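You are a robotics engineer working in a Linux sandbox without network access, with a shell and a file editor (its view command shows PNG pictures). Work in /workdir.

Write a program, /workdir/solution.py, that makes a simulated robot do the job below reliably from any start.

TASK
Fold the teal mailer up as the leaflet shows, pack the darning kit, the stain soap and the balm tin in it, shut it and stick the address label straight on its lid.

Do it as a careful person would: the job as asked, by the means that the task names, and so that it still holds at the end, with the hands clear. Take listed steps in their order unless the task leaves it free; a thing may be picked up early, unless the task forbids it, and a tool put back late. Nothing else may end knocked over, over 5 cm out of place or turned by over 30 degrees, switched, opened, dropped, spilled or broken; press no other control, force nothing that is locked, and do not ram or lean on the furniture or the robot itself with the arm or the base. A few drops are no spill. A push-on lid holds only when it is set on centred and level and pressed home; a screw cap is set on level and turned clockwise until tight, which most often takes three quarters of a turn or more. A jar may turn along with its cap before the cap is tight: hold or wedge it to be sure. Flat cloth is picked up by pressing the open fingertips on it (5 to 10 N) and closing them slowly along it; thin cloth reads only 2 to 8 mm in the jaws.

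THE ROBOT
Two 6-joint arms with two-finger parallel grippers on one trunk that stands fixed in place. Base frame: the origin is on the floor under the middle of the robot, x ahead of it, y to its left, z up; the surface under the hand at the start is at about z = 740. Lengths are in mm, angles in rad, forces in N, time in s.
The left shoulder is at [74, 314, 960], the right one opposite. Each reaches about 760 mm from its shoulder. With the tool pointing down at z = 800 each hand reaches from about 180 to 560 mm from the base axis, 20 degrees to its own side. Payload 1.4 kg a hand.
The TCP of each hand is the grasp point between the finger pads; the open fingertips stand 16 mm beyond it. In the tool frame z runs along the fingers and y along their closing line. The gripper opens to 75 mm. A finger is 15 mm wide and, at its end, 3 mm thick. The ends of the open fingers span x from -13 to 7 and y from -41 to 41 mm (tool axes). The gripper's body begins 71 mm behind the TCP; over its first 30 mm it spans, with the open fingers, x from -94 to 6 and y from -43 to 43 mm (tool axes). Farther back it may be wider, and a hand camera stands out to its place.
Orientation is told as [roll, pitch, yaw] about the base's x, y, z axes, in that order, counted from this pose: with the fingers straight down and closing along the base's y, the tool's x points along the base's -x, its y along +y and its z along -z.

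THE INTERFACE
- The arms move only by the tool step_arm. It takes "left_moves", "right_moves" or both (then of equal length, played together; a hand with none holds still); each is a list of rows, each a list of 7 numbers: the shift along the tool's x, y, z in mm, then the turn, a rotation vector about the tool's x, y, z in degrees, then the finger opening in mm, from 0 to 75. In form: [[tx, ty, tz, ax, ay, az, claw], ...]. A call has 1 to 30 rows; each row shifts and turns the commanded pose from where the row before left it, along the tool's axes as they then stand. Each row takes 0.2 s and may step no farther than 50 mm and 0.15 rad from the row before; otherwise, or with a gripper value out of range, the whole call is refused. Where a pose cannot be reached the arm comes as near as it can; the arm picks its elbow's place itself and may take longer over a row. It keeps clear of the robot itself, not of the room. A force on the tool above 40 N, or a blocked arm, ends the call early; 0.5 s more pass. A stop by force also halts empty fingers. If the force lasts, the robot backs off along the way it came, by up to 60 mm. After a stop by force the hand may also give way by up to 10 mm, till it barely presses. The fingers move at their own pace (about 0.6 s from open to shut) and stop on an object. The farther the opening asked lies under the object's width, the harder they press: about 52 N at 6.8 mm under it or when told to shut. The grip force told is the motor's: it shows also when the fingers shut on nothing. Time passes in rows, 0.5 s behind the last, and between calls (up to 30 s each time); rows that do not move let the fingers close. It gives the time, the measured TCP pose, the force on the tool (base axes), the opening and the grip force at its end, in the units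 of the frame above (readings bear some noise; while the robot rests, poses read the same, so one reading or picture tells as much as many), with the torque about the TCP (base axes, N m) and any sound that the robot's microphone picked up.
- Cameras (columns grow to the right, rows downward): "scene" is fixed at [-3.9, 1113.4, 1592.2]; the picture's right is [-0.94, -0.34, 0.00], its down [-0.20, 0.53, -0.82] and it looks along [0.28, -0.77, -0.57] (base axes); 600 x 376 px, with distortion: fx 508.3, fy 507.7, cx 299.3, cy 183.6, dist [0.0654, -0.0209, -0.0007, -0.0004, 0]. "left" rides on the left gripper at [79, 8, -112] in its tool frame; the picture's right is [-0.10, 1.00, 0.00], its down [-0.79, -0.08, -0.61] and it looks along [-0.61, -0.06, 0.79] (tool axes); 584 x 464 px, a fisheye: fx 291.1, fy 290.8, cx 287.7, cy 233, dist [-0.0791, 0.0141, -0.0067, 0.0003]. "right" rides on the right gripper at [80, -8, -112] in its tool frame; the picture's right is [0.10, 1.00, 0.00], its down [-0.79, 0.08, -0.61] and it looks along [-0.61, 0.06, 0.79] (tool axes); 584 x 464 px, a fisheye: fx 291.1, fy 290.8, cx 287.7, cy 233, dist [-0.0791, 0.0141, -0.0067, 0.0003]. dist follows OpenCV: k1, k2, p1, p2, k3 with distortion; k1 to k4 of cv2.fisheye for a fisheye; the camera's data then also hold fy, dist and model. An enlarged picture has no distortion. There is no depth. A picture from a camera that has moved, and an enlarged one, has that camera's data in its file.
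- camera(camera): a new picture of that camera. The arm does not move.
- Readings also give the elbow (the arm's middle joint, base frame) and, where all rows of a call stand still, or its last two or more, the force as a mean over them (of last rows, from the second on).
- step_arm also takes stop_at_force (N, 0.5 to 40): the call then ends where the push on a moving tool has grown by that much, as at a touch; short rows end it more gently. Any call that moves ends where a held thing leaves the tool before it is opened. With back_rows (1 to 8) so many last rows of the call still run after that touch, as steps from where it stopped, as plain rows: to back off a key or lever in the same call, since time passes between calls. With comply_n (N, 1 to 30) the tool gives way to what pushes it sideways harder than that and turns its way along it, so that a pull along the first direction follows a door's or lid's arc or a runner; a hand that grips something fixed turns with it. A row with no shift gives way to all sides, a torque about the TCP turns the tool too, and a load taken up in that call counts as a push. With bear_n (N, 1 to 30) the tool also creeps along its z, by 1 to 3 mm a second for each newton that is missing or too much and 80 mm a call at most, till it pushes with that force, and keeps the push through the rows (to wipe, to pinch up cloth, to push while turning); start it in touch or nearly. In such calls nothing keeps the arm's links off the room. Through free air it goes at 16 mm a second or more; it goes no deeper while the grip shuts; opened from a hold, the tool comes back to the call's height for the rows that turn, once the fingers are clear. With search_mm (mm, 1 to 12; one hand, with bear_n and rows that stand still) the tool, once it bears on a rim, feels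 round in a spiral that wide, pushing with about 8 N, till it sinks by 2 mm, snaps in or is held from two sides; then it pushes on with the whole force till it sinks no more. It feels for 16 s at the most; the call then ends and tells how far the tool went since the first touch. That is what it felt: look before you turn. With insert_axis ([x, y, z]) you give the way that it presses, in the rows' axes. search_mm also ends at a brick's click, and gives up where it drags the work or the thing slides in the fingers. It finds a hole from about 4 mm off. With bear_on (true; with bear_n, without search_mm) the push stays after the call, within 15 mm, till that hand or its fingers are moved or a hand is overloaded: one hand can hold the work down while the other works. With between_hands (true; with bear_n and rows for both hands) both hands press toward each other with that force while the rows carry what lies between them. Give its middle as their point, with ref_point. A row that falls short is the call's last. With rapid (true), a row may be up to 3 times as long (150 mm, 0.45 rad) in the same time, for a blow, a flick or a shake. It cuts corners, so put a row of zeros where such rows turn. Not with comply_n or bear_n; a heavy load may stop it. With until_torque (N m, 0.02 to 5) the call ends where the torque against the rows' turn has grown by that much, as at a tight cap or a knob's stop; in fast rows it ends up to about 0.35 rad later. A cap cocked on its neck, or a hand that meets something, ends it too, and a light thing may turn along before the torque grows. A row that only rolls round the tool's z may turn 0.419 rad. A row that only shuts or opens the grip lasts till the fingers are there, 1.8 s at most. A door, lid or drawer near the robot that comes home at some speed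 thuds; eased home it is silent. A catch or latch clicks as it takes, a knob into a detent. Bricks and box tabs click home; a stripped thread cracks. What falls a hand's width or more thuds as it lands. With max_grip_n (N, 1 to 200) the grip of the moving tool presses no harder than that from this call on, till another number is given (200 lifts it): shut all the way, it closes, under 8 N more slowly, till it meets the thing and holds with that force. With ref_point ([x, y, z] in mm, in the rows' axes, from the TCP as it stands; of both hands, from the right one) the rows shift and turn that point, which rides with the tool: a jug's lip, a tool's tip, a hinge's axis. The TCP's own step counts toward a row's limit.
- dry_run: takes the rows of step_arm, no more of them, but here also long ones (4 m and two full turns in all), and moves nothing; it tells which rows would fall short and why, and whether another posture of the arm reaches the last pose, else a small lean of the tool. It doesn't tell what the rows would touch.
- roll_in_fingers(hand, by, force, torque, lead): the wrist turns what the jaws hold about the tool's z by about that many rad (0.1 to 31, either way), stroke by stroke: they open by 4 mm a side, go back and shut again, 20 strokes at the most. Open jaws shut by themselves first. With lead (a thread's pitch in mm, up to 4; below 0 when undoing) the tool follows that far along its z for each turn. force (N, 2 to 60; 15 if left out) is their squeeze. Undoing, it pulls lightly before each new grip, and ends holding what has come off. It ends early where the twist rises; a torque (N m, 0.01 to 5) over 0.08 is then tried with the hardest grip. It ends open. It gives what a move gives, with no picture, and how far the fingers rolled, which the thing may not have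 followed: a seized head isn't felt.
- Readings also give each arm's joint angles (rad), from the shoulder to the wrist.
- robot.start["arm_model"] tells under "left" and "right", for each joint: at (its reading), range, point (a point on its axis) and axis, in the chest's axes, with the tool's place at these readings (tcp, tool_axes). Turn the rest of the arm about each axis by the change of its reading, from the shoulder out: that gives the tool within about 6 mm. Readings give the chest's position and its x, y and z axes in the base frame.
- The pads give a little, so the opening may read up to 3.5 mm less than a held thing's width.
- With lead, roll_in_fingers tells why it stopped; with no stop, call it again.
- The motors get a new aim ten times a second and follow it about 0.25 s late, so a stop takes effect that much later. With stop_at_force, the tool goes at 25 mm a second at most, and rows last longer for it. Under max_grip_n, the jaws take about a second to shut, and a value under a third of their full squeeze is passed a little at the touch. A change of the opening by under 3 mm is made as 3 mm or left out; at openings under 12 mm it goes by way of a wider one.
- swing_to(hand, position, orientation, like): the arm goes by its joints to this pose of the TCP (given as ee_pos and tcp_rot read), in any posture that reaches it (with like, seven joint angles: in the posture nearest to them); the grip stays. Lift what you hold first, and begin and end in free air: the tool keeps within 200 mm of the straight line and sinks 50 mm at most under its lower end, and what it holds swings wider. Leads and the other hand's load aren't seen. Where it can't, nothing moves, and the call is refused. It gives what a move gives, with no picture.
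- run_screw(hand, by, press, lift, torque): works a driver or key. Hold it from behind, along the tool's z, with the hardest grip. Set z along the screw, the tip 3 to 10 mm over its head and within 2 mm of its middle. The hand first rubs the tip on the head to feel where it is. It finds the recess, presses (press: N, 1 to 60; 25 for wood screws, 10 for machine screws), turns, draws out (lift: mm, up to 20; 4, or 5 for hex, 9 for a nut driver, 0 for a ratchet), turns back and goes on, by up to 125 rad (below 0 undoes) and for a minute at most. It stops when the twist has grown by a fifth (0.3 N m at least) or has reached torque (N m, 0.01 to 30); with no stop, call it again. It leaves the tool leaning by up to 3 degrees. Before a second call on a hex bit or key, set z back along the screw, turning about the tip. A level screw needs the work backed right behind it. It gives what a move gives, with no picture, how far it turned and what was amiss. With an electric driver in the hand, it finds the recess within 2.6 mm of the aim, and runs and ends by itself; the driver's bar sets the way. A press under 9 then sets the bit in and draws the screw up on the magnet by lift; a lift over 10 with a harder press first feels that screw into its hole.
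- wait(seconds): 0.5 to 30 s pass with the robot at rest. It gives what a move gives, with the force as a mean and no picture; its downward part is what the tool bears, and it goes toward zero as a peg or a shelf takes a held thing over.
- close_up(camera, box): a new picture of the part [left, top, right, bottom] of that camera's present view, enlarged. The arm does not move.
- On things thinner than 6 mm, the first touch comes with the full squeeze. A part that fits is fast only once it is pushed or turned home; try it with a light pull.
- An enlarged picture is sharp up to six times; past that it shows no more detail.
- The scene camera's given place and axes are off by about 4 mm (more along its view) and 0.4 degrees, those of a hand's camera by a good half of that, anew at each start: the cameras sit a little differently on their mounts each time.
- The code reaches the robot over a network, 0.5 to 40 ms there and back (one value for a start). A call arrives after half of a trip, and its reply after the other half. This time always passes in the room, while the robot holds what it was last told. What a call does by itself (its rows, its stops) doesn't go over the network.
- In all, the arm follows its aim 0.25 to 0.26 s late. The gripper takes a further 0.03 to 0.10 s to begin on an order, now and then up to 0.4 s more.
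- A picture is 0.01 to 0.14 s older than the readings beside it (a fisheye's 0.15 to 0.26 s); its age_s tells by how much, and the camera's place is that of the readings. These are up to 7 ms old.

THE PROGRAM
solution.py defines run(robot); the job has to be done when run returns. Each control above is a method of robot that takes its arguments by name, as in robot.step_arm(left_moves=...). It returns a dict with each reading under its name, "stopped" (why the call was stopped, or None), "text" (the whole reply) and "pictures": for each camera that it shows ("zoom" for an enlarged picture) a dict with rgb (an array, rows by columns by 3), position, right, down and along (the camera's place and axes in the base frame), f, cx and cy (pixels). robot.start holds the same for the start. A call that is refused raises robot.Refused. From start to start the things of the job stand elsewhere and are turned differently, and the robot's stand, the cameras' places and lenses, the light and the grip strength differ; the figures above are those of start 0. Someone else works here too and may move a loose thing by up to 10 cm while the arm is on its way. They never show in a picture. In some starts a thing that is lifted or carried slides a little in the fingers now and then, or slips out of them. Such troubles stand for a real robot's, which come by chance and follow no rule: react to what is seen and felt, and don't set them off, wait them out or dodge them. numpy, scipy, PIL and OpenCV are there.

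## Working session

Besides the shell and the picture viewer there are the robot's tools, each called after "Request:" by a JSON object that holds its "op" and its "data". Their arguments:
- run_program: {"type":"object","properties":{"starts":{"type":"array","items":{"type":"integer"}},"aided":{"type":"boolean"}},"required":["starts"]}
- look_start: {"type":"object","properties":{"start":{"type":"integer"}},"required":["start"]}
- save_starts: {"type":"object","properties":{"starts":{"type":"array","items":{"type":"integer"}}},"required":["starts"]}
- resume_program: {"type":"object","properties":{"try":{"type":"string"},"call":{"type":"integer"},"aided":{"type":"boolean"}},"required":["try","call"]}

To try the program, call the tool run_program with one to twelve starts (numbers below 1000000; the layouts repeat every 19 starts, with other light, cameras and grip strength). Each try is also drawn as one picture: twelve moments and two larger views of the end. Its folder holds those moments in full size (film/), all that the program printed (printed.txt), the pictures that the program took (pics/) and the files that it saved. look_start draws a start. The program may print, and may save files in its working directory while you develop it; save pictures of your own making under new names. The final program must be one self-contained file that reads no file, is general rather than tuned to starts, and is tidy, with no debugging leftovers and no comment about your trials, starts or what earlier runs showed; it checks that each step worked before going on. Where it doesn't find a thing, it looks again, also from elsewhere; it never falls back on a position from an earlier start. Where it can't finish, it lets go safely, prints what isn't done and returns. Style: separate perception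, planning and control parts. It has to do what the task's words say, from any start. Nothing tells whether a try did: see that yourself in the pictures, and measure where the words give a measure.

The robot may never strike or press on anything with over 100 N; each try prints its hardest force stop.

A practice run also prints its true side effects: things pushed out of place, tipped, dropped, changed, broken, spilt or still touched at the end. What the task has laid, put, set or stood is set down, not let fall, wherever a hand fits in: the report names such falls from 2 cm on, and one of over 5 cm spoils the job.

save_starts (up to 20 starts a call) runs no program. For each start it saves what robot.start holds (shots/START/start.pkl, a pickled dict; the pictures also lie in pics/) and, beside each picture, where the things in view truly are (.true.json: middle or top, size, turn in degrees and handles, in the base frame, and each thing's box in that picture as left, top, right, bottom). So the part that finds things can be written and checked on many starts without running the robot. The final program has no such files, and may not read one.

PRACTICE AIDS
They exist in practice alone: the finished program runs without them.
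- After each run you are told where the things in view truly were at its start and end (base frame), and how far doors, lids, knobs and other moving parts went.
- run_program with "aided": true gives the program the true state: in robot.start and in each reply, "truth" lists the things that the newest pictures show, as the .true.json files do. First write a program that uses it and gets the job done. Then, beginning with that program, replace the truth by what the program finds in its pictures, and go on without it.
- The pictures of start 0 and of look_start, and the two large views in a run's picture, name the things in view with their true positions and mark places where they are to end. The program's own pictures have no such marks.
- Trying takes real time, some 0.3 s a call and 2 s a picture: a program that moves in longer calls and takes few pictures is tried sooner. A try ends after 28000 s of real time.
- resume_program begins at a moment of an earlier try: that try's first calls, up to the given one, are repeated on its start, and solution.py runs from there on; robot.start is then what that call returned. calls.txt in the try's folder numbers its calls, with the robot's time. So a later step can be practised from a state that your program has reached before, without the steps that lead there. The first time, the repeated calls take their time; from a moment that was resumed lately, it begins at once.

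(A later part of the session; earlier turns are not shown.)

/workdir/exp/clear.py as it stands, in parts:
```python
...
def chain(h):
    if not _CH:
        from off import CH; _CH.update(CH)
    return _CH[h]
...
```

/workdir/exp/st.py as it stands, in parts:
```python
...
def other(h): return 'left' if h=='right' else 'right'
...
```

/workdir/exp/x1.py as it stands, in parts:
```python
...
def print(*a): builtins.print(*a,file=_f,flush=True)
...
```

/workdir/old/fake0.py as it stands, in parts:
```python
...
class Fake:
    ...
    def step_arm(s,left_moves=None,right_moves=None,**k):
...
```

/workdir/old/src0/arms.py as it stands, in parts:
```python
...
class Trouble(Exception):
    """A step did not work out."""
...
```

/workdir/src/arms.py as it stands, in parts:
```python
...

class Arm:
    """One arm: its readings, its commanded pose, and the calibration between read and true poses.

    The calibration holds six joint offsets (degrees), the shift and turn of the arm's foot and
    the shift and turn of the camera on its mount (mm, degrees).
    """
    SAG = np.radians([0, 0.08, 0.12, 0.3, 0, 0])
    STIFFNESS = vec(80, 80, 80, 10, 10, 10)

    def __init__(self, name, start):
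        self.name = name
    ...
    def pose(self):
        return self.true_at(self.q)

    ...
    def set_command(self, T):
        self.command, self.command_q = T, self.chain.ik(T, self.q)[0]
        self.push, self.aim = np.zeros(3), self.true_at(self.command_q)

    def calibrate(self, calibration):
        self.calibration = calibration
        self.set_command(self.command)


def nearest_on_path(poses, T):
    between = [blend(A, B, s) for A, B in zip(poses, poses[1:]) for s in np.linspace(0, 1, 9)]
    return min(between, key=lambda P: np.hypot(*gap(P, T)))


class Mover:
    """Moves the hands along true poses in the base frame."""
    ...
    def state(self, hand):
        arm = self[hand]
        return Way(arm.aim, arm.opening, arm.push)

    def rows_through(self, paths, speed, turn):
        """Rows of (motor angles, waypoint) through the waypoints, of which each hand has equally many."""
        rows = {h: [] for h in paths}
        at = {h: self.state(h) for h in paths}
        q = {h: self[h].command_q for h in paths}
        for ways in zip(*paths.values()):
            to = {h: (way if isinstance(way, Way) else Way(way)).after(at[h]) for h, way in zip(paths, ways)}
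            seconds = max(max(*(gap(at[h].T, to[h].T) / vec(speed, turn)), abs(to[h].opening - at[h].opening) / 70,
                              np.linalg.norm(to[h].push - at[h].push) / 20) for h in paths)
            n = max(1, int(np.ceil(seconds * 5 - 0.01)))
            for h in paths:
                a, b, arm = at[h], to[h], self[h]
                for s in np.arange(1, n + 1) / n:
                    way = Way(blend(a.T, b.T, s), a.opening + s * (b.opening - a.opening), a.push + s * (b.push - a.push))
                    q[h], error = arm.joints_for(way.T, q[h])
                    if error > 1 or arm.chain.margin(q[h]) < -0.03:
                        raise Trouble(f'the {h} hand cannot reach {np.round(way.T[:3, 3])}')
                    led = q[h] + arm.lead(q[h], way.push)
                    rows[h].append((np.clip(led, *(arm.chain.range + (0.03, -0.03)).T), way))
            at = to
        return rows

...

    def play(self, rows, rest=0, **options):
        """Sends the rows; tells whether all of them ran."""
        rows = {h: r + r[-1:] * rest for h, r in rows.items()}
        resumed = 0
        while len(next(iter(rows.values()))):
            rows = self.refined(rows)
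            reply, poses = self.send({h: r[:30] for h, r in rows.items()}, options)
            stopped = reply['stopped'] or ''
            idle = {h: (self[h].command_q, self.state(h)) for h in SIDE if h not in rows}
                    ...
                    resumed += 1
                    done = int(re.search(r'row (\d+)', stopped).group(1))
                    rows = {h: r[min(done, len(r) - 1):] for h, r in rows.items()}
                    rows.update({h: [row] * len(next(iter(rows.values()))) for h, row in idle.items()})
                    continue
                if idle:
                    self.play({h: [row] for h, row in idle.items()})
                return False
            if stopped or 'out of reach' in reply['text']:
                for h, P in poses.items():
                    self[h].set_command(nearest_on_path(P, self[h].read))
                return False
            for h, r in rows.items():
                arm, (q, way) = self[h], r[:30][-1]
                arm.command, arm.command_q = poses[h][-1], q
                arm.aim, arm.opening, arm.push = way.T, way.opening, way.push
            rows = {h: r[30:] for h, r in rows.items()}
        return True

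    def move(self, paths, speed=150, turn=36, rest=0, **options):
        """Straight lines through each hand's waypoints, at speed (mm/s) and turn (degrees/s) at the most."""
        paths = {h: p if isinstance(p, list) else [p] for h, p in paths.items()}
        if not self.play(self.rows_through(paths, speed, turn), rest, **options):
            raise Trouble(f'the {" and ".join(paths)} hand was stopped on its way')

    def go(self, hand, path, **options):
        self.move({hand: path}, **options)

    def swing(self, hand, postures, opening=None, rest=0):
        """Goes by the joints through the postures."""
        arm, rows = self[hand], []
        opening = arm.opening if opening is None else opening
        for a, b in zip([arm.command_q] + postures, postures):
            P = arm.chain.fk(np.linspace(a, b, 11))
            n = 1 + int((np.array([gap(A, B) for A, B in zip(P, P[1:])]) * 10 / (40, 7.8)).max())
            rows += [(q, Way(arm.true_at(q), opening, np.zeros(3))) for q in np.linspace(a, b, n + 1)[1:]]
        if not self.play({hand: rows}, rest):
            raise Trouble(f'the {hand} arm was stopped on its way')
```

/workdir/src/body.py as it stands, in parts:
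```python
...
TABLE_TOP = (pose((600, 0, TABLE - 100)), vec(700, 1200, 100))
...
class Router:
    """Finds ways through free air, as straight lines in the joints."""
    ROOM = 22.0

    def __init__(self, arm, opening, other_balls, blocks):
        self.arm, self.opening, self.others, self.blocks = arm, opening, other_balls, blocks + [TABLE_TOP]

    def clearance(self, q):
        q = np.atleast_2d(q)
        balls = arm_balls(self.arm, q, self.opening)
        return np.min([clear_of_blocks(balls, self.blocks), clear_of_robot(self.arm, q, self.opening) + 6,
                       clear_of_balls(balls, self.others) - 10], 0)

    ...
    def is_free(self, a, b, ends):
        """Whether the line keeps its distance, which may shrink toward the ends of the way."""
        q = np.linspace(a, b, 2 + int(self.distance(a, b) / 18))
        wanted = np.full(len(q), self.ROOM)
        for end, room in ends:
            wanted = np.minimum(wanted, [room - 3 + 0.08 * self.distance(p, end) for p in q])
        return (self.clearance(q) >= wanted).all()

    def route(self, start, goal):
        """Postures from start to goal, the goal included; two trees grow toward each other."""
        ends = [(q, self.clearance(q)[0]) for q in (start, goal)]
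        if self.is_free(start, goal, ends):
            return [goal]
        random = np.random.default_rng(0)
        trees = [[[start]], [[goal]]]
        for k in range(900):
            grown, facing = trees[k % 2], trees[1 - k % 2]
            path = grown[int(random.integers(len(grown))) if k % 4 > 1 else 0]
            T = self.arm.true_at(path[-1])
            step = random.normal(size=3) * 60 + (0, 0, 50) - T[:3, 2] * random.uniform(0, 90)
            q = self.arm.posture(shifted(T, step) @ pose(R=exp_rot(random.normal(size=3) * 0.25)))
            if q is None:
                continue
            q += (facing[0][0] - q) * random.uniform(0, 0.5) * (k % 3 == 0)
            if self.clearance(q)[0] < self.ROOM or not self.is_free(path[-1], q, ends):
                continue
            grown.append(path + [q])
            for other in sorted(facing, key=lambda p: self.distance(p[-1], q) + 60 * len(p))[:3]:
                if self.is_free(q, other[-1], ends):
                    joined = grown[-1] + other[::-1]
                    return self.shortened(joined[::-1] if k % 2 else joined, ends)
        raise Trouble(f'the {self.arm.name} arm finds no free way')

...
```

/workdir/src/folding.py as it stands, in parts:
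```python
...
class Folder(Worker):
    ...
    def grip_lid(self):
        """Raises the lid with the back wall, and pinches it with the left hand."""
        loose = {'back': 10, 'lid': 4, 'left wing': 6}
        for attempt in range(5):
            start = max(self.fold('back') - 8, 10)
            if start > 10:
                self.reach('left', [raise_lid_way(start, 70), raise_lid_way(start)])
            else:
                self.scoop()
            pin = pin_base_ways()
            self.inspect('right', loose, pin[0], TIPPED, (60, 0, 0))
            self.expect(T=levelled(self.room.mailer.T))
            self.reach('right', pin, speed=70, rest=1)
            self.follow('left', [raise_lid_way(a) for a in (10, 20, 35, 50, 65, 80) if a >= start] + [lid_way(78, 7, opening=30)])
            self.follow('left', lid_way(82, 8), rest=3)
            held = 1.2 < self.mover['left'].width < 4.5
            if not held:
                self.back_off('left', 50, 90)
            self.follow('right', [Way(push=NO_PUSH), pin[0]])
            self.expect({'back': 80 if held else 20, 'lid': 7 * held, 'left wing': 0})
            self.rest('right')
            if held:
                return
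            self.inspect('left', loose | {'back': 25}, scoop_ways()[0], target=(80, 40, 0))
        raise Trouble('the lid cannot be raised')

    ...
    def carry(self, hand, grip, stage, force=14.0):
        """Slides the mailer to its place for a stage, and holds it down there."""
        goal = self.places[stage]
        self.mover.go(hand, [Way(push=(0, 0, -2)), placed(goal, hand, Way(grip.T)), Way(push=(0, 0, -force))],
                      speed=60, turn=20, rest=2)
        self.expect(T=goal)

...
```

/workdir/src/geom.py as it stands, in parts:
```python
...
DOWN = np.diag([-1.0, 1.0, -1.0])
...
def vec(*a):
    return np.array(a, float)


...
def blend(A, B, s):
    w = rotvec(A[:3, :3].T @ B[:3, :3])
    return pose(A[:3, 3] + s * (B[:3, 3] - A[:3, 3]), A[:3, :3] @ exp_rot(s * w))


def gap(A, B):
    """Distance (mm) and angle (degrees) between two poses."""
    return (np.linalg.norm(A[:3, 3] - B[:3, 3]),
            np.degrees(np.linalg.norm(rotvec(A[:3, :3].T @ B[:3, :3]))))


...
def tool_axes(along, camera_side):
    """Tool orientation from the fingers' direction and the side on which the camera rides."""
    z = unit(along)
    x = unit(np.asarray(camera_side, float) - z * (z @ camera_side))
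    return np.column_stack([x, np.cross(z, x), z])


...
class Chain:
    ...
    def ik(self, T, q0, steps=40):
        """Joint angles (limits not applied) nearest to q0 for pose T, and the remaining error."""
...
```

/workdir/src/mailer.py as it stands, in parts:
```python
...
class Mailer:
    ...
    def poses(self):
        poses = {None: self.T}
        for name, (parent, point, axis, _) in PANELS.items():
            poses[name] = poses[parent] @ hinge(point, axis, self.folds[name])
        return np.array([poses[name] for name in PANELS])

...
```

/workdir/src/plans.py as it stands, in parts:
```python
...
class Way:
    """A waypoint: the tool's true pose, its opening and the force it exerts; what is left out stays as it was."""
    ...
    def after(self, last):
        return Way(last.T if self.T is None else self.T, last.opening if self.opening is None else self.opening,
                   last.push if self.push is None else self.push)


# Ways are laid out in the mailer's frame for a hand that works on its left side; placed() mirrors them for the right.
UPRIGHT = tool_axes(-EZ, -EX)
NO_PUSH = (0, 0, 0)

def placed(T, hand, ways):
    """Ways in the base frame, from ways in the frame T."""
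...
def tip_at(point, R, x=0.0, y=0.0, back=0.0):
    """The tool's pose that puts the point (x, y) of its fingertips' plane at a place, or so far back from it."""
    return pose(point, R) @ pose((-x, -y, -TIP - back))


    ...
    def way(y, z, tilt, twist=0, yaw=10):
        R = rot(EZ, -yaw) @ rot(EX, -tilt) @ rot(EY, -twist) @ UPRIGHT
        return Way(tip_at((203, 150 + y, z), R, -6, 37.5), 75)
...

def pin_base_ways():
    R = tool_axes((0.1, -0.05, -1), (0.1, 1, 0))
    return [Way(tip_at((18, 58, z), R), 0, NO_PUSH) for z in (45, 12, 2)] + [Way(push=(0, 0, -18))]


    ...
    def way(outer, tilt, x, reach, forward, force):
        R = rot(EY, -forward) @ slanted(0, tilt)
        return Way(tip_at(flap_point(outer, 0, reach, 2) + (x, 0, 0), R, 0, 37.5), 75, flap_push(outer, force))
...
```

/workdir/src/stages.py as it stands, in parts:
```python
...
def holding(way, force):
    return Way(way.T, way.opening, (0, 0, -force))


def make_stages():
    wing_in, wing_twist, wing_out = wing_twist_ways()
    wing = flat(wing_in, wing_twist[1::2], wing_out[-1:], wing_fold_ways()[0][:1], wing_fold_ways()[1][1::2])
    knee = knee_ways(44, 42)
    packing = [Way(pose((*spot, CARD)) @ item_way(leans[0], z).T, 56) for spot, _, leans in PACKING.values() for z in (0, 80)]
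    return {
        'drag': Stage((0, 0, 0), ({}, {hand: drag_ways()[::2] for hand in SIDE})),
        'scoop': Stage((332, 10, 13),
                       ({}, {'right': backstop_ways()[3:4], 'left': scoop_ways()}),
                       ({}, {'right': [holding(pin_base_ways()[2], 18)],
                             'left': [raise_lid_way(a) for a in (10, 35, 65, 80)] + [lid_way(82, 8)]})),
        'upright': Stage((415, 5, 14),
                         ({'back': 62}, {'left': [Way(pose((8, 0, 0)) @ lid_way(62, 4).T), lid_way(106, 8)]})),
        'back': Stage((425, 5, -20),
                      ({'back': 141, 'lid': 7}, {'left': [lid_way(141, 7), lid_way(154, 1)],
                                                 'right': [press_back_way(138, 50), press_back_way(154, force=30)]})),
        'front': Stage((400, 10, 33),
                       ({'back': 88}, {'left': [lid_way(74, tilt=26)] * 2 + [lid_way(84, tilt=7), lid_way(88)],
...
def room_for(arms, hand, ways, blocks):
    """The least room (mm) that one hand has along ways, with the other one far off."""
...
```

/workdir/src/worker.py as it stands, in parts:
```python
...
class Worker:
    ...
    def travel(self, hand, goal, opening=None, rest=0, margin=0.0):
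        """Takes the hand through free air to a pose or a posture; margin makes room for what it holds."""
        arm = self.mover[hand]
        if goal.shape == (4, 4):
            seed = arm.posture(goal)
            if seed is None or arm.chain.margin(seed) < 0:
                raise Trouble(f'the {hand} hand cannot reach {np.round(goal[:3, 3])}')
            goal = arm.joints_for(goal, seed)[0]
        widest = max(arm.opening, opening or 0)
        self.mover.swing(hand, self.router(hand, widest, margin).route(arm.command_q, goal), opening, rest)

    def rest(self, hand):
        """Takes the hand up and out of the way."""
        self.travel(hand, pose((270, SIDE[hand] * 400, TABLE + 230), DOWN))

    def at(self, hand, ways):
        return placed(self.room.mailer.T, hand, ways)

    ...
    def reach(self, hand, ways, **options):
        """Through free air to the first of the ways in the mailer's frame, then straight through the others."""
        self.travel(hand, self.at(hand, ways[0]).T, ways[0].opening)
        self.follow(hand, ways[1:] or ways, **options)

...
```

```bash
cd /workdir && python3 - <<'E'
def sub(f,a,b,n=1):
    s=open(f).read(); assert a in s,(f,a); open(f,'w').write(s.replace(a,b) if n==0 else s.replace(a,b,n))
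sub('src/plans.py','''def pin_base_ways():
    R = tool_axes((0.1, -0.05, -1), (0.1, 1, 0))
    return [Way(tip_at((18, 58, z), R), 0, NO_PUSH) for z in (45, 12, 2)] + [Way(push=(0, 0, -18))]''','''def pin_base_ways(x=0.0):
    """A fingertip holds the base down, x behind its middle."""
    R = tool_axes((0.12, -0.05, -1), (0.24 - x / 130, 0.97, 0))
    return [Way(tip_at((x, 58, z), R), 0, (0, 0, -force)) for z, force in ((45, 0), (12, 0), (2, 0), (2, 18))]''')
sub('src/stages.py',"'right': [holding(pin_base_ways()[2], 18)],","'right': pin_base_ways()[3:],")
sub('src/folding.py',"            pin = pin_base_ways()\n","""            pin = max((pin_base_ways(x) for x in (0, 7, 14, 21)),
                      key=lambda ways: min(room_for(self.mover.arms, 'right', self.at('right', ways), []), 10))
""")
E
cat src/packing.py src/labelling.py src/job.py; cat dev.py hooks.py build.py
```

```text
import numpy as np
from survey import *
from folding import *

ANY_LEAN = (20, 0, 35, 48, -15)


class Packer(Surveyor, Folder):
    """Handles the three items, with the left hand."""

    def obstacles(self, name):
        flat = self.fold('back') < 20
        return self.room.fixed() + self.room.loose(name) + ([] if flat else self.room.mailer.blocks())

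    def grip_for(self, name, leans):
        return best_grip(self.mover.arms, name, self.room.items[name], leans, self.obstacles(name))

    def look_at_item(self, name, view=None):
        """Updates an item's pose from the given view, else from above it, else by a search; gives how far off it was."""
        before = self.room.items[name]
        T, misfit = (None, np.inf) if view is None else fit_solid([view], name, before)
        if misfit > 3:
            T, misfit = fit_solid([self.view_from('left', before[:3, 3], (260, 360), (50, 90))], name, before)
        T = T if misfit < 4 else self.search('left', name)
        turn = 0 if name == 'balm tin' else wrap(heading(T) - heading(before), 180)
        self.room.items[name] = pose(T[:3, 3], rot(EZ, heading(before) + turn))
        return np.hypot(*gap(before, self.room.items[name]))

    def holds(self, name):
        return -7 < self.mover['left'].width - ITEMS[name][1] < 5

    def take(self, name, leans):
        """Picks an item up; gives the hand's lean, or None where none of the leans will do."""
        wide = ITEMS[name][1] + 22
        for attempt in range(6):
            grip = self.grip_for(name, leans)
            if grip is None:
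                return None
            lean, yaw = grip
            self.travel('left', self.room.items[name] @ item_way(lean, 65, yaw=yaw).T, wide, rest=2)
            above = self.mover['left'].aim
            if self.look_at_item(name, self.eyes.take('left')) > 12 or self.mover['left'].aim is not above:
                continue
            down = placed(self.room.items[name], 'left', [item_way(lean, z, yaw=yaw) for z in (30, 0)])
            self.mover.go('left', down, speed=80, rest=1)
            self.mover.go('left', Way(opening=0), rest=6, max_grip_n=14)
            self.mover.go('left', [down[0], above], speed=80, rest=1)
            if self.holds(name):
                del self.room.items[name]
                return lean
            self.mover.go('left', [down[1], Way(opening=wide), above], speed=80)
        raise Trouble(f'the {name} cannot be picked up')

    def put(self, name, lean, T, height, via=None):
        """Carries the held item to T and sets it down, leaving the jaws round it; tells whether it got there."""
        above = T @ item_way(lean, height).T
        self.travel('left', above if via is None else shifted(above, via), margin=20)
        self.mover.go('left', above, rest=2)
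        if not self.holds(name):
            self.mover.go('left', Way(opening=60))
            self.room.items[name] = self.search('left', name)
            return False
        self.mover.go('left', placed(T, 'left', [item_way(lean, 20), item_way(lean, -2)]), speed=60, rest=2)
        self.mover.go('left', Way(opening=ITEMS[name][1] + 7), rest=2)
        self.room.items[name] = T
        return True

    def rake(self, name):
        """Draws an item that lies too far off nearer."""
        T, arms = self.room.items[name], self.mover.arms
        out = (T[:3, 3] - arms['left'].chain.point[0]) * (1, 1, 0)
        options = []
        for turn, size in ((0, ITEMS[name][0]), (90, ITEMS[name][1]), (180, ITEMS[name][0]), (270, ITEMS[name][1])):
            frame = T @ pose(R=rot(EZ, turn))
            if frame[:3, 0] @ unit(out) > 0.5:
                options += [placed(frame, 'left', rake_ways(size / 2, lean)) for lean in (36, 44, 52)]
        blocks = self.room.fixed()
        ways = max(options, key=lambda ways: min(room_for(arms, 'left', ways, blocks), 12))
        if np.linalg.norm(out) < 400 or room_for(arms, 'left', ways, blocks) < 0:
            raise Trouble(f'the {name} is out of reach')
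        self.travel('left', ways[0].T, ways[0].opening)
        self.mover.go('left', ways[1:], speed=60)
        self.room.items[name] = shifted(T, ways[2].T[:3, 3] - ways[1].T[:3, 3])
        self.look_at_item(name)

    def park(self, name, busy):
        """Lays an item on a free spot, clear of the busy balls, from where it is easy to pack."""
        for attempt in range(5):
            lean = self.take(name, ANY_LEAN)
            if lean is None:
                self.rake(name)
                continue
            spot = parking_spot(self.mover.arms, self.room, name, lean, busy)
            if self.put(name, lean, spot, 40):
                self.mover.go('left', placed(spot, 'left', [Way(opening=ITEMS[name][1] + 18), item_way(lean, 60)]))
                return
        raise Trouble(f'the {name} cannot be moved aside')

    def make_room(self):
        """Plans where the mailer lies for each stage, and moves the items that would be in the way or hard to pack."""
        self.places, busy = plan_places(self.mover.arms, self.room)
        for name in sorted(ITEMS, key=lambda name: self.grip_for(name, ANY_LEAN) is None):
            if self.room.distance(name, busy) < 12 or self.grip_for(name, PACKING[name][2]) is None:
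                self.park(name, busy)
        self.mover.go('left', Way(), max_grip_n=200)

    def pack_item(self, name):
        spot, end, leans = PACKING[name]
        for attempt in range(5):
            lean = self.take(name, leans)
            if lean is None:
                self.park(name, STAGES['pack'].balls(self.mover.arms, self.room.mailer.T))
                continue
            self.inspect('left', {'lid': 4}, Way(pose((0, 120, 0)) @ item_way(lean, 90).T))
            box = self.room.mailer.T
            if self.put(name, lean, box @ pose((*spot, CARD)), 85, box[:3, 1] * (170 - spot[1])):
                slide = end[1] - spot[1]
                inward = np.clip(slide * 0.55, -11, 11)
                ways = [Way(pose((*end, CARD)) @ item_way(lean, abs(inward) / 2, inward=inward).T)] * bool(slide)
                self.follow('left', ways + [Way(pose((*end, CARD)) @ item_way(lean, 30, inward=inward).T),
                                            Way(pose((*spot, CARD)) @ item_way(lean, 90).T)], speed=40)
                self.room.items[name] = box @ pose((*end, CARD))
                return
        raise Trouble(f'the {name} cannot be packed')

    def pack(self):
        self.rest('right')
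        self.carry('left', wall_hold_way(), 'pack', 2)
        self.follow('left', [Way(push=NO_PUSH), Way(opening=40)])
        self.mover.go('left', shifted(self.mover['left'].aim, (0, 0, 70)))
        for name in PACKING:
            self.pack_item(name)
        self.mover.go('left', Way(), max_grip_n=200)
import numpy as np
from survey import *


class Labeller(Surveyor):
    """Takes the address label off its feeder with the right hand and sticks it on the lid."""

    def find_label(self):
        room = self.room
        T, misfit = fit_solid([self.view_from('right', room.label[:3, 3], (240, 360), (55, 90))], 'label', room.label)
        room.place_label(T if misfit < 3 else self.search('right', 'label'))

    def pick_label(self):
        """Pinches the end of the label that juts out and peels it off; gives the grip."""
        for attempt in range(4):
            self.find_label()
            grip = best_label_grip(self.mover.arms, self.room)
            near, pinch, lift = (placed(self.room.label, 'left', ways) for ways in pick_label_ways(grip))
            self.travel('right', near[0].T, near[0].opening, rest=2)
            T, misfit = fit_solid([self.eyes.take('right')], 'label', self.room.label, partly=True)
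            if misfit < 4 and gap(T, self.room.label)[0] < 10 or attempt == 3:
                break
        self.mover.go('right', near[1:], speed=60, rest=2)
        self.mover.go('right', pinch, speed=15, rest=4)
        self.mover.go('right', lift, speed=50)
        return grip

    def label_in_hand(self, grip):
        """How far the label is shifted and turned from its proper place in the jaws; None where it is not there."""
        expected, views = self.mover['right'].aim @ held_label(grip), []
        for attempt in range(4):
            seen_from = [view.pose[:3, 3] for view in views]
            views.append(self.view_from('left', expected[:3, 3], (220, 340), (35, 90), shun=seen_from, size=20))
            if attempt:
                T, misfit = fit_solid(views, 'label', expected, 50, (1, 1, 1, 0, 1, 1), partly=True)
                if misfit < 2 + 0.5 * attempt:
                    error = inv(expected) @ T
                    return pose((*error[:2, 3], 0), rot(EZ, heading(error)))
        return None

    def stick_label(self):
        for attempt in range(3):
            self.rest('left')
            grip = self.pick_label()
            self.inspect('left')
            lid = self.room.mailer.T @ LABEL_ON_LID
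            arc, away = (placed(lid, 'left', ways) for ways in lay_label_ways(grip))
            self.travel('right', shifted(arc[0].T, (0, -60, 30)), margin=15)
            self.mover.go('right', arc[0], speed=80, rest=2)
            error = self.label_in_hand(grip)
            if error is not None:
                break
        else:
            raise Trouble('the label cannot be picked up')
        self.room.label = None
        correction = held_label(grip) @ inv(error) @ inv(held_label(grip))
        arc, away = ([Way(way.T @ correction, way.opening) for way in ways] for ways in (arc, away))
        self.travel('left', lid @ shifted(hold_label_way(60).T, (20, 40, 0)), 0)
        self.mover.go('right', arc, speed=40, rest=2)
        self.mover.go('left', placed(lid, 'left', [hold_label_way(30), hold_label_way(3), hold_label_way(0, 4)]), speed=60, rest=2)
        self.mover.go('right', away[0], rest=2)
        self.mover.go('right', away[1:], speed=40)
        self.mover.go('left', placed(lid, 'left', [hold_label_way(0), hold_label_way(40)]), speed=60)
        self.rest('right')

    def smooth_label(self):
        """Presses the label on all over, and looks how it lies."""
        lid = self.room.mailer.T @ LABEL_ON_LID
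        self.travel('left', lid @ smooth_label_way(30, 0, 45).T, 0)
        for x, y in ((30, -15), (30, 15), (0, 15), (0, -15), (-30, -15), (-30, 15)):
            self.mover.go('left', placed(lid, 'left', [smooth_label_way(x, y, 22), smooth_label_way(x, y, 0, 6)]), speed=60, rest=3)
            self.mover.go('left', placed(lid, 'left', [smooth_label_way(x, y, 0), smooth_label_way(x, y, 22)]), speed=60)
        T, misfit = fit_solid([self.view_from('left', lid[:3, 3], (260, 360), (60, 90))], 'label', lid, 40)
        self.rest('left')
        if misfit > 4 or abs(heading(inv(lid) @ T)) > 8:
            raise Trouble('the label does not lie straight on the lid')
from functools import partial
from packing import *
from closing import *
from labelling import *


class Job(Packer, Closer, Labeller):
    def steps(self):
        def side(hand):
            return [partial(step, hand) for step in (self.fold_ears, self.raise_flap, self.roll_wall, self.lock_wall)]
        return [self.survey, self.make_room, self.drag_blank, self.grip_lid, self.crease_back_wall, self.raise_front_wall,
                *side('left'), self.change_hands, *side('right'), self.pack, self.crease_tuck, self.fold_wings, self.shut_lid,
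                self.stick_label, self.smooth_label]


def run(robot):
    job = Job(robot)
    for step in job.steps():
        step()


# DEVELOPMENT HARNESS
import os, sys, pickle, time as _time, traceback, builtins
np.set_printoptions(precision=1, suppress=True, linewidth=220)
_log = open('log.txt', 'w')
def say(*a): builtins.print(*a, file=_log, flush=True)
SHORT = {'front wall': 'front', 'back wall': 'back', 'tuck flap': 'tuck'}
def _short(n):
    n = n[12:]; n = SHORT.get(n, n)
    return n.replace(' lid wing', ' wing').replace(' wall top', ' top').replace(' wall', '')
def _abbr(n): return {'front': 'F', 'back': 'B', 'lid': 'L', 'tuck': 'T'}.get(n) or ''.join(w[0] for w in n.split())
def _fs(f): return ' '.join('%s%.0f' % (_abbr(k), v) for k, v in f.items() if abs(v) > 1.5)
def _key(r): return '%.1f_%.0f_%.0f' % (r['time_s'], sum(r['left_ee_pos']), sum(r['right_ee_pos']))
class Spy:
    def __init__(s, robot):
        s.robot, s.start, s.truth, s.all, s.calls, s.key, s.kcall, s.G = robot, dict(robot.start), [], {}, 0, None, 0, np.eye(4)
        s.Refused = getattr(robot, 'Refused', Exception); s.note(robot.start); s.now = robot.start['time_s']
    def note(s, r):
        if r.get('truth'):
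            s.truth = r['truth']; s.all.update({t['name']: t for t in r['truth']})
        s.now = r.get('time_s', 0) or getattr(s, 'now', 0)
    def __getattr__(s, name):
        def call(**k):
            r = getattr(s.robot, name)(**k); s.calls += 1; s.note(r)
            if name == 'step_arm':
                s.key, s.kcall, s.last = _key(r), s.calls, r
                bad = [l for l in r['text'].split('\n') if 'out of reach' in l]
                if r['stopped'] or bad: say('   STOP call', s.calls, (r['stopped'] or '')[:150], [b[:200] for b in bad], _where())
                for l in r['text'].split('\n'):
                    if l.startswith('heard'): say('   ', l, _where())
            return r
        return call
    def thing(s, name):
        t = s.all.get(name)
        return t and s.G @ pose((*t['centre'][:2], t['centre'][2] - t['size'][2] / 2), rot(EZ, t['yaw'] + (90 if name in ('teal mailer', 'address label') else 0)))
    def folds(s): return {_short(t['name']): t['now'] for t in s.truth if 'now' in t and t['name'].startswith('teal')}
    def brief(s):
        T = s.thing('teal mailer'); f = s.folds()
        return '' if T is None else 'TRUE %.0f,%.0f,%.0f t%g %s' % (T[0, 3], T[1, 3], heading(T), s.all['teal mailer']['tilt'], _fs({k: f[k] for k in PANELS if k in f}))
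def _where(): return '<'.join('%s:%d' % (f.name, f.lineno) for f in traceback.extract_stack()[::-1] if f.name not in ('_where', 'call', 'send', 'play', 'move', 'go', 'swing', 'run', '<module>', 'wrapped', 'attempt'))[:70]
def _err(T, U, period=360): return 'none' if T is None or U is None else '%s %.0f' % ((inv(U) @ T)[:3, 3], wrap(heading(T) - heading(U), period))
def _save(job, spy, index):
    state = dict(index=index, G=spy.G, all=spy.all, calls=spy.kcall, start={k: v for k, v in spy.first.items() if k != 'truth'},
                 arms={h: {k: v for k, v in vars(a).items() if k != 'chain'} for h, a in job.mover.arms.items()},
                 eyes=(job.eyes.mount, job.eyes.scene_error, job.eyes.table), mailer=(job.room.mailer.T, job.room.mailer.folds),
                 room={k: v for k, v in vars(job.room).items() if k != 'mailer'},
                 job={k: v for k, v in vars(job).items() if k not in ('mover', 'eyes', 'room')})
    os.makedirs('/tmp/states', exist_ok=True); pickle.dump(state, open('/tmp/states/' + spy.key, 'wb')); pickle.dump(state, open('state%02d.pkl' % index, 'wb'))
def _load(spy):
    want = np.array(_key(spy.start).split('_'), float)
    near = [f for f in os.listdir('/tmp/states') if (np.abs(np.array(f.split('_'), float) - want) <= (.25, 1, 1)).all()]
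    return pickle.load(open(max(('/tmp/states/' + f for f in near), key=os.path.getmtime), 'rb'))
def restore(spy, s):
    spy.start, spy.G, spy.all, spy.calls = s['start'], s['G'], s['all'] | spy.all, s['calls']; job = Job(spy)
    for h, v in s['arms'].items(): vars(job.mover[h]).update(v)
    job.eyes.mount, job.eyes.scene_error, job.eyes.table = s['eyes']
    vars(job.room).update(s['room']); job.room.mailer = Mailer(*s['mailer']); vars(job).update(s['job'])
    return job
def run(robot):
    global SPY
    SPY = spy = Spy(robot); first = 0
    if robot.start['time_s'] > 0:
        s = _load(spy); job = restore(spy, s); first = s['index']; job.mover.take(robot.start); spy.key, spy.kcall = _key(robot.start), spy.calls
    else: job = Job(spy)
    spy.first, spy.job = spy.start, job; t0 = _time.process_time()
    exec(open('/workdir/hooks.py').read(), globals())
    try:
        for i, step in list(enumerate(job.steps()))[first:LAST + 1]:
            name = getattr(step, '__name__', None) or step.func.__name__ + str(step.args)
            if i: _save(job, spy, i)
            say('== %d %s call %d t=%.0f' % (i, name, spy.kcall, spy.now), spy.brief())
            step(); after(job, spy, i)
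        if spy.key: _save(job, spy, i + 1)
        say('== END call %d t=%.0f cpu %.0f' % (spy.kcall, spy.now, _time.process_time() - t0), spy.brief())
    except Exception as e:
        say('FAIL', repr(e), [(f.name, f.lineno) for f in traceback.extract_tb(e.__traceback__)][1:], 'call', spy.calls, spy.brief())
        failed(job, spy)
LAST = 20
_cal = Eyes.calibrate
def _calibrate(s, sightings, blank):
    T, size = _cal(s, sightings, blank); U = SPY.thing('teal mailer')
    say('calib', len(sightings), 'worst', np.sort(size)[-3:], 'gauge', _err(T, U))
    if U is not None: SPY.G = T @ inv(U)
    return T, size
Eyes.calibrate = _calibrate
def _dump(v): return dict(name=v.name, rgb=v.rgb, pose=v.pose, clear=v.clear > .5, f=v.f, centre=v.centre, dist=v.dist, fisheye=v.fisheye)
_acc = Worker.accept; NFIT = [0]
def _accept(s, fit, spread):
    U = SPY.thing('teal mailer'); f = SPY.folds(); NFIT[0] += 1
    say('  fit%d c%d v%d sup %.2f n%d' % (NFIT[0], SPY.calls, len(fit.views), fit.support, fit.hits.sum()), 'err', _err(fit.mailer.T, U),
        ' '.join('%s%.0f~%.0f/%s' % (_abbr(k), fit.mailer.folds[k], d, '%.0f' % f[k] if k in f else '?') for k, d in zip(fit.loose, fit.doubt[6:])), _where()[8:44])
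    return _acc(s, fit, spread)
Worker.accept = _accept
_fm = fit_mailer; NFM = [0]
def fit_mailer(views, guess, spread, loose):
    fit = _fm(views, guess, spread, loose)
    if SPY.job.room.feeder is not None:
        NFM[0] += 1; pickle.dump(dict(views=[_dump(v) for v in views], guess=(guess.T, guess.folds), spread=spread, loose=loose, fit=(fit.mailer.T, fit.mailer.folds), truth=(SPY.thing('teal mailer'), SPY.folds())), open('look%03d.pkl' % SPY.calls, 'wb'))
        if fit.support < .8 or fit.doubt[[0, 1, 5]].max() > 1: say('   weak c%d v%d sup %.2f' % (SPY.calls, len(views), fit.support), fit.doubt[[0, 1, 5]])
    return fit
_li = Packer.look_at_item
def _look_at_item(s, name, view=None):
    d = _li(s, name, view); say('  item', name, 'moved %.0f' % d, 'err', _err(s.room.items[name], SPY.thing(name), 180)); return d
Packer.look_at_item = _look_at_item
_pi = Worker.pinch
def _pinch(s, hand, a, b):
    r = _pi(s, hand, a, b); say('  pinch', hand, s.mover[hand].width, r); return r
Worker.pinch = _pinch
def after(job, spy, i):
    r = job.room
    if i == 0: say('far %.0f' % (r.far - apply(r.mailer.T, (316, 0, 0))[0]), 'label', _err(r.label, spy.thing('address label')), *['| ' + _err(T, spy.thing(n), 180) for n, T in r.items.items()])
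    if i == 1: say('  places', *['%s %.0f,%.0f,%.0f' % (k, *T[:2, 3], heading(T)) for k, T in job.places.items()])
def failed(job, spy):
    job.eyes.close_up(apply(job.room.mailer.T, (0, 0, 60)), 260)
    for h in SIDE: job.eyes.take(h)
VERBOSE = open('/workdir/verbose.txt').read().split() if os.path.exists('/workdir/verbose.txt') else []
_mv = Mover.move
def _move(s, paths, *a, **k):
    try: _mv(s, paths, *a, **k)
    finally:
        names = [f.name for f in traceback.extract_stack()]
        if any(v in names for v in VERBOSE):
            U = SPY.thing('teal mailer'); U = inv(SPY.job.room.mailer.T if U is None else U); line = [f.lineno for f in traceback.extract_stack() if f.name in VERBOSE][-1]
            say('    @%d c%d' % (line, SPY.calls), *['%s tip%s lag%s a%.0f w%.1f' % (h[0], np.round(apply(U @ s[h].pose, (0, 0, 16))), np.round(apply(U @ s[h].pose, (0, 0, 16)) - apply(U @ s[h].aim, (0, 0, 16))), gap(s[h].pose, s[h].aim)[1], s[h].width) for h in paths], SPY.brief()[5:])
Mover.move = _move
if os.path.exists('/tmp/x.py'): exec(open('/tmp/x.py').read())
if SPY.job.places:
    for _k, _s in STAGES.items(): SPY.job.places.setdefault(_k, lying(*_s.nominal))
_fsol = fit_solid
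def fit_solid(views, name, T, *a, **k):
    R, m = _fsol(views, name, T, *a, **k)
    pickle.dump(dict(views=[dict(_dump(v), table=v.table) for v in views], name=name, T=T, a=a, k=k, fit=(R, m), truth=SPY.all.get('address label' if name == 'label' else name), G=SPY.G), open('solid%03d.pkl' % SPY.calls, 'wb'))
    if name == 'label' and SPY.job.places: say('  label c%d misfit %.1f' % (SPY.calls, m), None if R is None else (np.round((inv(T) @ R)[:3, 3], 1), np.degrees(rotvec((inv(T) @ R)[:3, :3])), np.round(R[:3, 3]), round(heading(R), 1)), 'true', [(apply(SPY.G, t['centre']).round(), t['yaw'] + 90 + round(heading(SPY.G), 1), t['tilt']) for t in [SPY.all.get('address label')] if t], _where()[:40])
    return R, m
"""build.py [dev]: joins src/ into solution.py"""
import re,sys,os
PARTS=[('GEOMETRY AND MODELS',['geom','mailer']),('PERCEPTION',['camera','outline','things','eyes']),('PLANNING',['body','room','plans','stages']),('CONTROL',['arms','worker','survey','folding','packing','closing','labelling','job'])]
head=open('src/head.txt').read() if os.path.exists('src/head.txt') else ''
imports=set(); out=[]
for title,mods in PARTS:
    out.append('# '+'-'*118+'\n# '+title+'\n# '+'-'*118+'\n')
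    for m in mods:
        if not os.path.exists(f'src/{m}.py'): continue
        body=[]
        for l in open(f'src/{m}.py'):
            if re.match(r'from \w+ import \*',l): continue
            if re.match(r'(import|from) ',l): imports.add(l.strip()); continue
            body.append(l)
        out.append(''.join(body).strip('\n')+'\n\n')
std=sorted(i for i in imports if i.split()[1] in('re','functools','itertools')); rest=sorted(imports-set(std),key=lambda i:(i.startswith('from'),i))
text=head+'\n'.join(sorted(std,key=lambda i:(i.startswith('from'),i)))+'\n\n'+'\n'.join(rest)+'\n\n'+'\n'.join(out).rstrip('\n')+'\n'
if 'dev' in sys.argv: text+=open('dev.py').read()
open('solution.py','w').write(text); compile(text,'solution.py','exec'); print(text.count('\n'),'lines')
```

```bash
cd /workdir && cat > solution.py <<'E'
import sys,re
sys.path.insert(0,'/workdir/src')
from arms import *; from body import *
np.set_printoptions(precision=1,suppress=True)
def run(robot):
    m=Mover(robot); log=open('log.txt','w')
    m.move({'left':pose((420,300,1000),DOWN),'right':pose((420,-300,1000),DOWN)},rest=2)
    m.move({'left':pose((420,480,800),DOWN),'right':pose((500,-250,900),DOWN)},rest=3)
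    def show(r,t): print(t,r['left_ee_pos'],r['right_ee_pos'],r['stopped'],[l for l in r['text'].split('\n') if 'reach' in l],r['time_s'],file=log)
    r=robot.step_arm(left_moves=[[0,-40,0,0,0,0,75]]*2+[[0,0,0,0,0,0,75]]*3); show(r,'a')
    r=robot.step_arm(left_moves=[[45,0,0,0,0,0,75]]*5+[[0,0,0,0,0,0,75]]*3,right_moves=[[45,0,0,0,0,0,75]]*5+[[0,0,0,0,0,0,75]]*3); show(r,'b')
    r=robot.step_arm(left_moves=[[0,0,0,0,0,0,75]]*4,right_moves=[[0,0,0,0,0,0,75]]*4); show(r,'c')
    r=robot.step_arm(left_moves=[[-45,0,0,0,0,0,75]]+[[0,0,0,0,0,0,75]]*3,right_moves=[[-45,0,0,0,0,0,75]]+[[0,0,0,0,0,0,75]]*3); show(r,'d')
    r=robot.step_arm(left_moves=[[45,0,0,0,0,0,75]]*2+[[-45,0,0,0,0,0,75]]*2+[[0,0,0,0,0,0,75]]*3,right_moves=[[0,-20,0,0,0,0,75]]*4+[[0,0,0,0,0,0,75]]*3); show(r,'e')
E
```

```text
(no output)
```

Request:
{"op": "run_program", "data": {"starts": [9], "aided": true}}

```text
start 9: the program ran to its end; ended at 12 s after 7 calls; force stops 0; side effects: none; picture: runs/101_start9/film.png
truly, at the start (base frame, mm): teal mailer middle [436.0, 37.0, 741.0], turned -104.0 degrees; darning kit middle [434.0, 381.0, 748.0], turned -53.0 degrees; teal mailer inside top [440.0, 36.0, 743.0], turned -104.0 degrees; stain soap middle [655.0, 276.0, 748.0], turned -172.0 degrees; balm tin middle [629.0, 367.0, 748.0], turned 85.0 degrees; address label middle [432.0, -355.0, 815.0], turned -90.0 degrees; teal mailer left front ear middle [373.0, 185.0, 741.0], turned to -0.0 degrees (shut 90.0, open 0.0); label feeder middle [470.0, -354.0, 777.0], turned -90.0 degrees; teal mailer left wall top middle [478.0, 207.0, 741.0], turned to 0.0 degrees (shut 90.0, open 0.0); teal mailer left inner wall middle [486.0, 243.0, 741.0], turned to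 0.0 degrees (shut 90.0, open 0.0); teal mailer left outer wall middle [469.0, 171.0, 741.0], turned to 0.0 degrees (shut 90.0, open 0.0); teal mailer front wall middle [341.0, 60.0, 741.0], turned to 0.0 degrees (shut 90.0, open 0.0); teal mailer right inner wall middle [385.0, -168.0, 741.0], turned to 0.0 degrees (shut 90.0, open 0.0); teal mailer left back ear middle [560.0, 139.0, 741.0], turned to 0.0 degrees (shut 90.0, open 0.0); teal mailer right wall top middle [394.0, -133.0, 741.0], turned to 0.0 degrees (shut 90.0, open 0.0); teal mailer right front ear middle [311.0, -65.0, 741.0], turned to -0.0 degrees (shut 90.0, open 0.0)
truly, at the end (base frame, mm): teal mailer middle [436.0, 37.0, 741.0], turned -104.0 degrees; darning kit middle [434.0, 381.0, 748.0], turned -53.0 degrees; teal mailer inside top [440.0, 36.0, 743.0], turned -104.0 degrees; stain soap middle [655.0, 276.0, 748.0], turned -172.0 degrees; balm tin middle [629.0, 367.0, 748.0], turned 85.0 degrees; address label middle [432.0, -355.0, 815.0], turned -90.0 degrees; label feeder middle [470.0, -354.0, 777.0], turned -90.0 degrees; teal mailer right inner wall middle [385.0, -168.0, 741.0], turned to 0.0 degrees (shut 90.0, open 0.0); teal mailer right wall top middle [394.0, -133.0, 741.0], turned to 0.0 degrees (shut 90.0, open 0.0); teal mailer right outer wall middle [403.0, -96.0, 741.0], turned to 0.0 degrees (shut 90.0, open 0.0); teal mailer right front ear middle [311.0, -65.0, 741.0], turned to -0.0 degrees (shut 90.0, open 0.0); teal mailer right back ear middle [499.0, -111.0, 741.0], turned to 0.0 degrees (shut 90.0, open 0.0); teal mailer left front ear middle [373.0, 185.0, 741.0], turned to -0.0 degrees (shut 90.0, open 0.0); teal mailer right lid wing middle [597.0,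 -124.0, 741.0], turned to 0.0 degrees (shut 90.0, open 0.0); teal mailer left inner wall middle [486.0, 243.0, 741.0], turned to 0.0 degrees (shut 90.0, open 0.0); teal mailer left wall top middle [478.0, 207.0, 741.0], turned to 0.0 degrees (shut 90.0, open 0.0)
truly, parts that move: teal mailer left front ear turns from 90 (shut) to 0 (open) degrees: -0 at the start, -0 to -0 on the way, -0 at the end; teal mailer left wall top turns from 90 (shut) to 0 (open) degrees: 0 at the start, 0 to 0 on the way, 0 at the end; teal mailer left inner wall turns from 90 (shut) to 0 (open) degrees: 0 at the start, 0 to 0 on the way, 0 at the end; teal mailer left outer wall turns from 90 (shut) to 0 (open) degrees: 0 at the start, 0 to 0 on the way, 0 at the end; teal mailer front wall turns from 90 (shut) to 0 (open) degrees: 0 at the start, 0 to 0 on the way, 0 at the end; teal mailer right inner wall turns from 90 (shut) to 0 (open) degrees: 0 at the start, 0 to 0 on the way, 0 at the end; teal mailer left back ear turns from 90 (shut) to 0 (open) degrees: 0 at the start, 0 to 0 on the way, 0 at the end; teal mailer right wall top turns from 90 (shut) to 0 (open) degrees: 0 at the start, 0 to 0 on the way, 0 at the end
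```

```bash
cd /workdir && cat $(ls -d runs/*|tail -1)/log.txt
```

```text
a [425.5, 403.0, 806.4] [503.6, -250.5, 911.0] None [] 6.6
b [199.6, 403.5, 803.0] [277.4, -248.1, 903.6] None [] 8.7
c [199.6, 403.5, 803.0] [277.4, -248.1, 903.6] None [] 10.0
d [240.4, 402.8, 802.7] [320.3, -248.2, 904.9] None [] 11.3
e [175.3, 407.0, 800.5] [323.2, -288.2, 904.0] None ["left hand out of reach, approached as far as the arm can: row 2 (row 2: the arm would meet the robot's body; short by 20.0 mm and 0.0 rad)"] 12.3
```

```bash
cd /workdir && python3 - <<'E'
def sub(f,a,b,n=1):
    s=open(f).read(); assert a in s,(f,a); open(f,'w').write(s.replace(a,b) if n==0 else s.replace(a,b,n))
A='src/arms.py'
sub(A,'''            if stopped or 'out of reach' in reply['text']:
                for h, P in poses.items():
                    self[h].set_command(nearest_on_path(P, self[h].read))
                return False
            for h, r in rows.items():
                arm, (q, way) = self[h], r[:30][-1]
                arm.command, arm.command_q = poses[h][-1], q
                arm.aim, arm.opening, arm.push = way.T, way.opening, way.push
''','''            if stopped:
                for h, P in poses.items():
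                    self[h].set_command(nearest_on_path(P, self[h].read))
                return False
            if shortfalls := SHORTFALL.findall(reply['text']):
                self.fall_short(rows, poses, shortfalls)
                return False
            for h, r in rows.items():
                self[h].settle(poses[h][-1], *r[:30][-1])
''')
sub(A,'''    def play(self, rows, rest=0, **options):''','''    def fall_short(self, rows, poses, shortfalls):
        """Notes where the robot has left the aims, when it has cut a row short and dropped the rest."""
        row = min(int(row) for _, row, _, _ in shortfalls)
        missing = {hand: vec(float(mm), np.degrees(float(rad))) for hand, _, mm, rad in shortfalls}
        for h, P in poses.items():
            step = np.array(gap(P[row - 1], P[row]))
            share = 1 - np.clip(missing.get(h, np.zeros(2)) @ step / (step @ step + 1e-9), 0, 1)
            (q, before), (_, after) = ([(self[h].command_q, self.state(h))] + rows[h])[row - 1:row + 1]
            command = blend(P[row - 1], P[row], share)
            self[h].settle(command, self[h].chain.ik(command, q)[0], before.toward(after, share))

    def play(self, rows, rest=0, **options):''')
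sub(A,'''    def calibrate(self, calibration):''','''    def settle(self, command, q, way):
        self.command, self.command_q = command, q
        self.aim, self.opening, self.push = way.T, way.opening, way.push

    def calibrate(self, calibration):''')
sub(A,"way = Way(blend(a.T, b.T, s), a.opening + s * (b.opening - a.opening), a.push + s * (b.push - a.push))","way = a.toward(b, s)")
sub(A,"\n\nclass Arm:",'''
SHORTFALL = re.compile(r'(left|right) hand out of reach.*?row (\\d+).*?short by ([\\d.]+) mm and ([\\d.]+) rad')


class Stopped(Trouble):
    """The robot has ended a move early."""


class Arm:''')
sub(A,"raise Trouble(f'the {\" and \".join(paths)} hand was stopped","raise Stopped(f'the {\" and \".join(paths)} hand was stopped")
sub(A,"raise Trouble(f'the {hand} arm was stopped","raise Stopped(f'the {hand} arm was stopped")
sub(A,'''    def go(self, hand, path, **options):
        self.move({hand: path}, **options)
''','''    def go(self, hand, path, **options):
        self.move({hand: path}, **options)

    def press(self, hand, force, rest=2):
        """Bears down with that force, or with as much of it as the robot allows."""
        self.play(self.rows_through({hand: [Way(push=(0, 0, -force))]}, 60, 20), rest)
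''')
sub('src/plans.py','''                   last.push if self.push is None else self.push)
''','''                   last.push if self.push is None else self.push)

    def toward(self, other, share):
        return Way(blend(self.T, other.T, share), self.opening + share * (other.opening - self.opening),
                   self.push + share * (other.push - self.push))
''')
sub('src/folding.py','''        self.mover.go(hand, [Way(push=(0, 0, -2)), placed(goal, hand, Way(grip.T)), Way(push=(0, 0, -force))],
                      speed=60, turn=20, rest=2)
''','''        self.mover.go(hand, [Way(push=(0, 0, -2)), placed(goal, hand, Way(grip.T))], speed=60, turn=20)
        self.mover.press(hand, force)
''')
W='src/worker.py'
sub(W,'''        self.mover.swing(hand, self.router(hand, widest, margin).route(arm.command_q, goal), opening, rest)
''','''        for attempt in range(3):
            router = self.router(hand, widest, margin)
            try:
                return self.mover.swing(hand, router.route(arm.command_q, goal, 15 * attempt), opening, rest)
            except Stopped:
                if attempt == 2:
                    raise
''')
B='src/body.py'
sub(B,'''    ROOM = 22.0

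''','''
''')
sub(B,"self.others, self.blocks = arm, opening, other_balls, blocks + [TABLE_TOP]\n","self.others, self.blocks = arm, opening, other_balls, blocks + [TABLE_TOP]\n        self.wanted = None\n")
sub(B,"np.full(len(q), self.ROOM)","np.full(len(q), self.wanted)")
sub(B,"self.clearance(q)[0] < self.ROOM","self.clearance(q)[0] < self.wanted")
sub(B,'''    def route(self, start, goal):
        """Postures from start to goal, the goal included; two trees grow toward each other."""
''','''    def route(self, start, goal, extra=0.0):
        """Postures from start to goal, the goal included, with extra room; two trees grow toward each other."""
        self.wanted = 22.0 + extra
''')
sub(B,'joints."""\n\n\n    def','joints."""\n\n    def') if '"""\n\n\n    def' in open(B).read() else None
E
sed -n 70,80p src/body.py; python3 build.py dev; cat logs.sh
```

```text
class Router:
    """Finds ways through free air, as straight lines in the joints."""

    def __init__(self, arm, opening, other_balls, blocks):
        self.arm, self.opening, self.others, self.blocks = arm, opening, other_balls, blocks + [TABLE_TOP]
        self.wanted = None

    def clearance(self, q):
        q = np.atleast_2d(q)
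        balls = arm_balls(self.arm, q, self.opening)
2548 lines
#!/bin/bash
# logs.sh N [grep pattern]: logs of the newest N runs
cd /workdir; for d in $(ls -d runs/*/ | sort -V | tail -${1:-1}); do echo "#### $d"; grep -E "${2:-.}" $d/log.txt | cut -c1-${3:-250}; done
```

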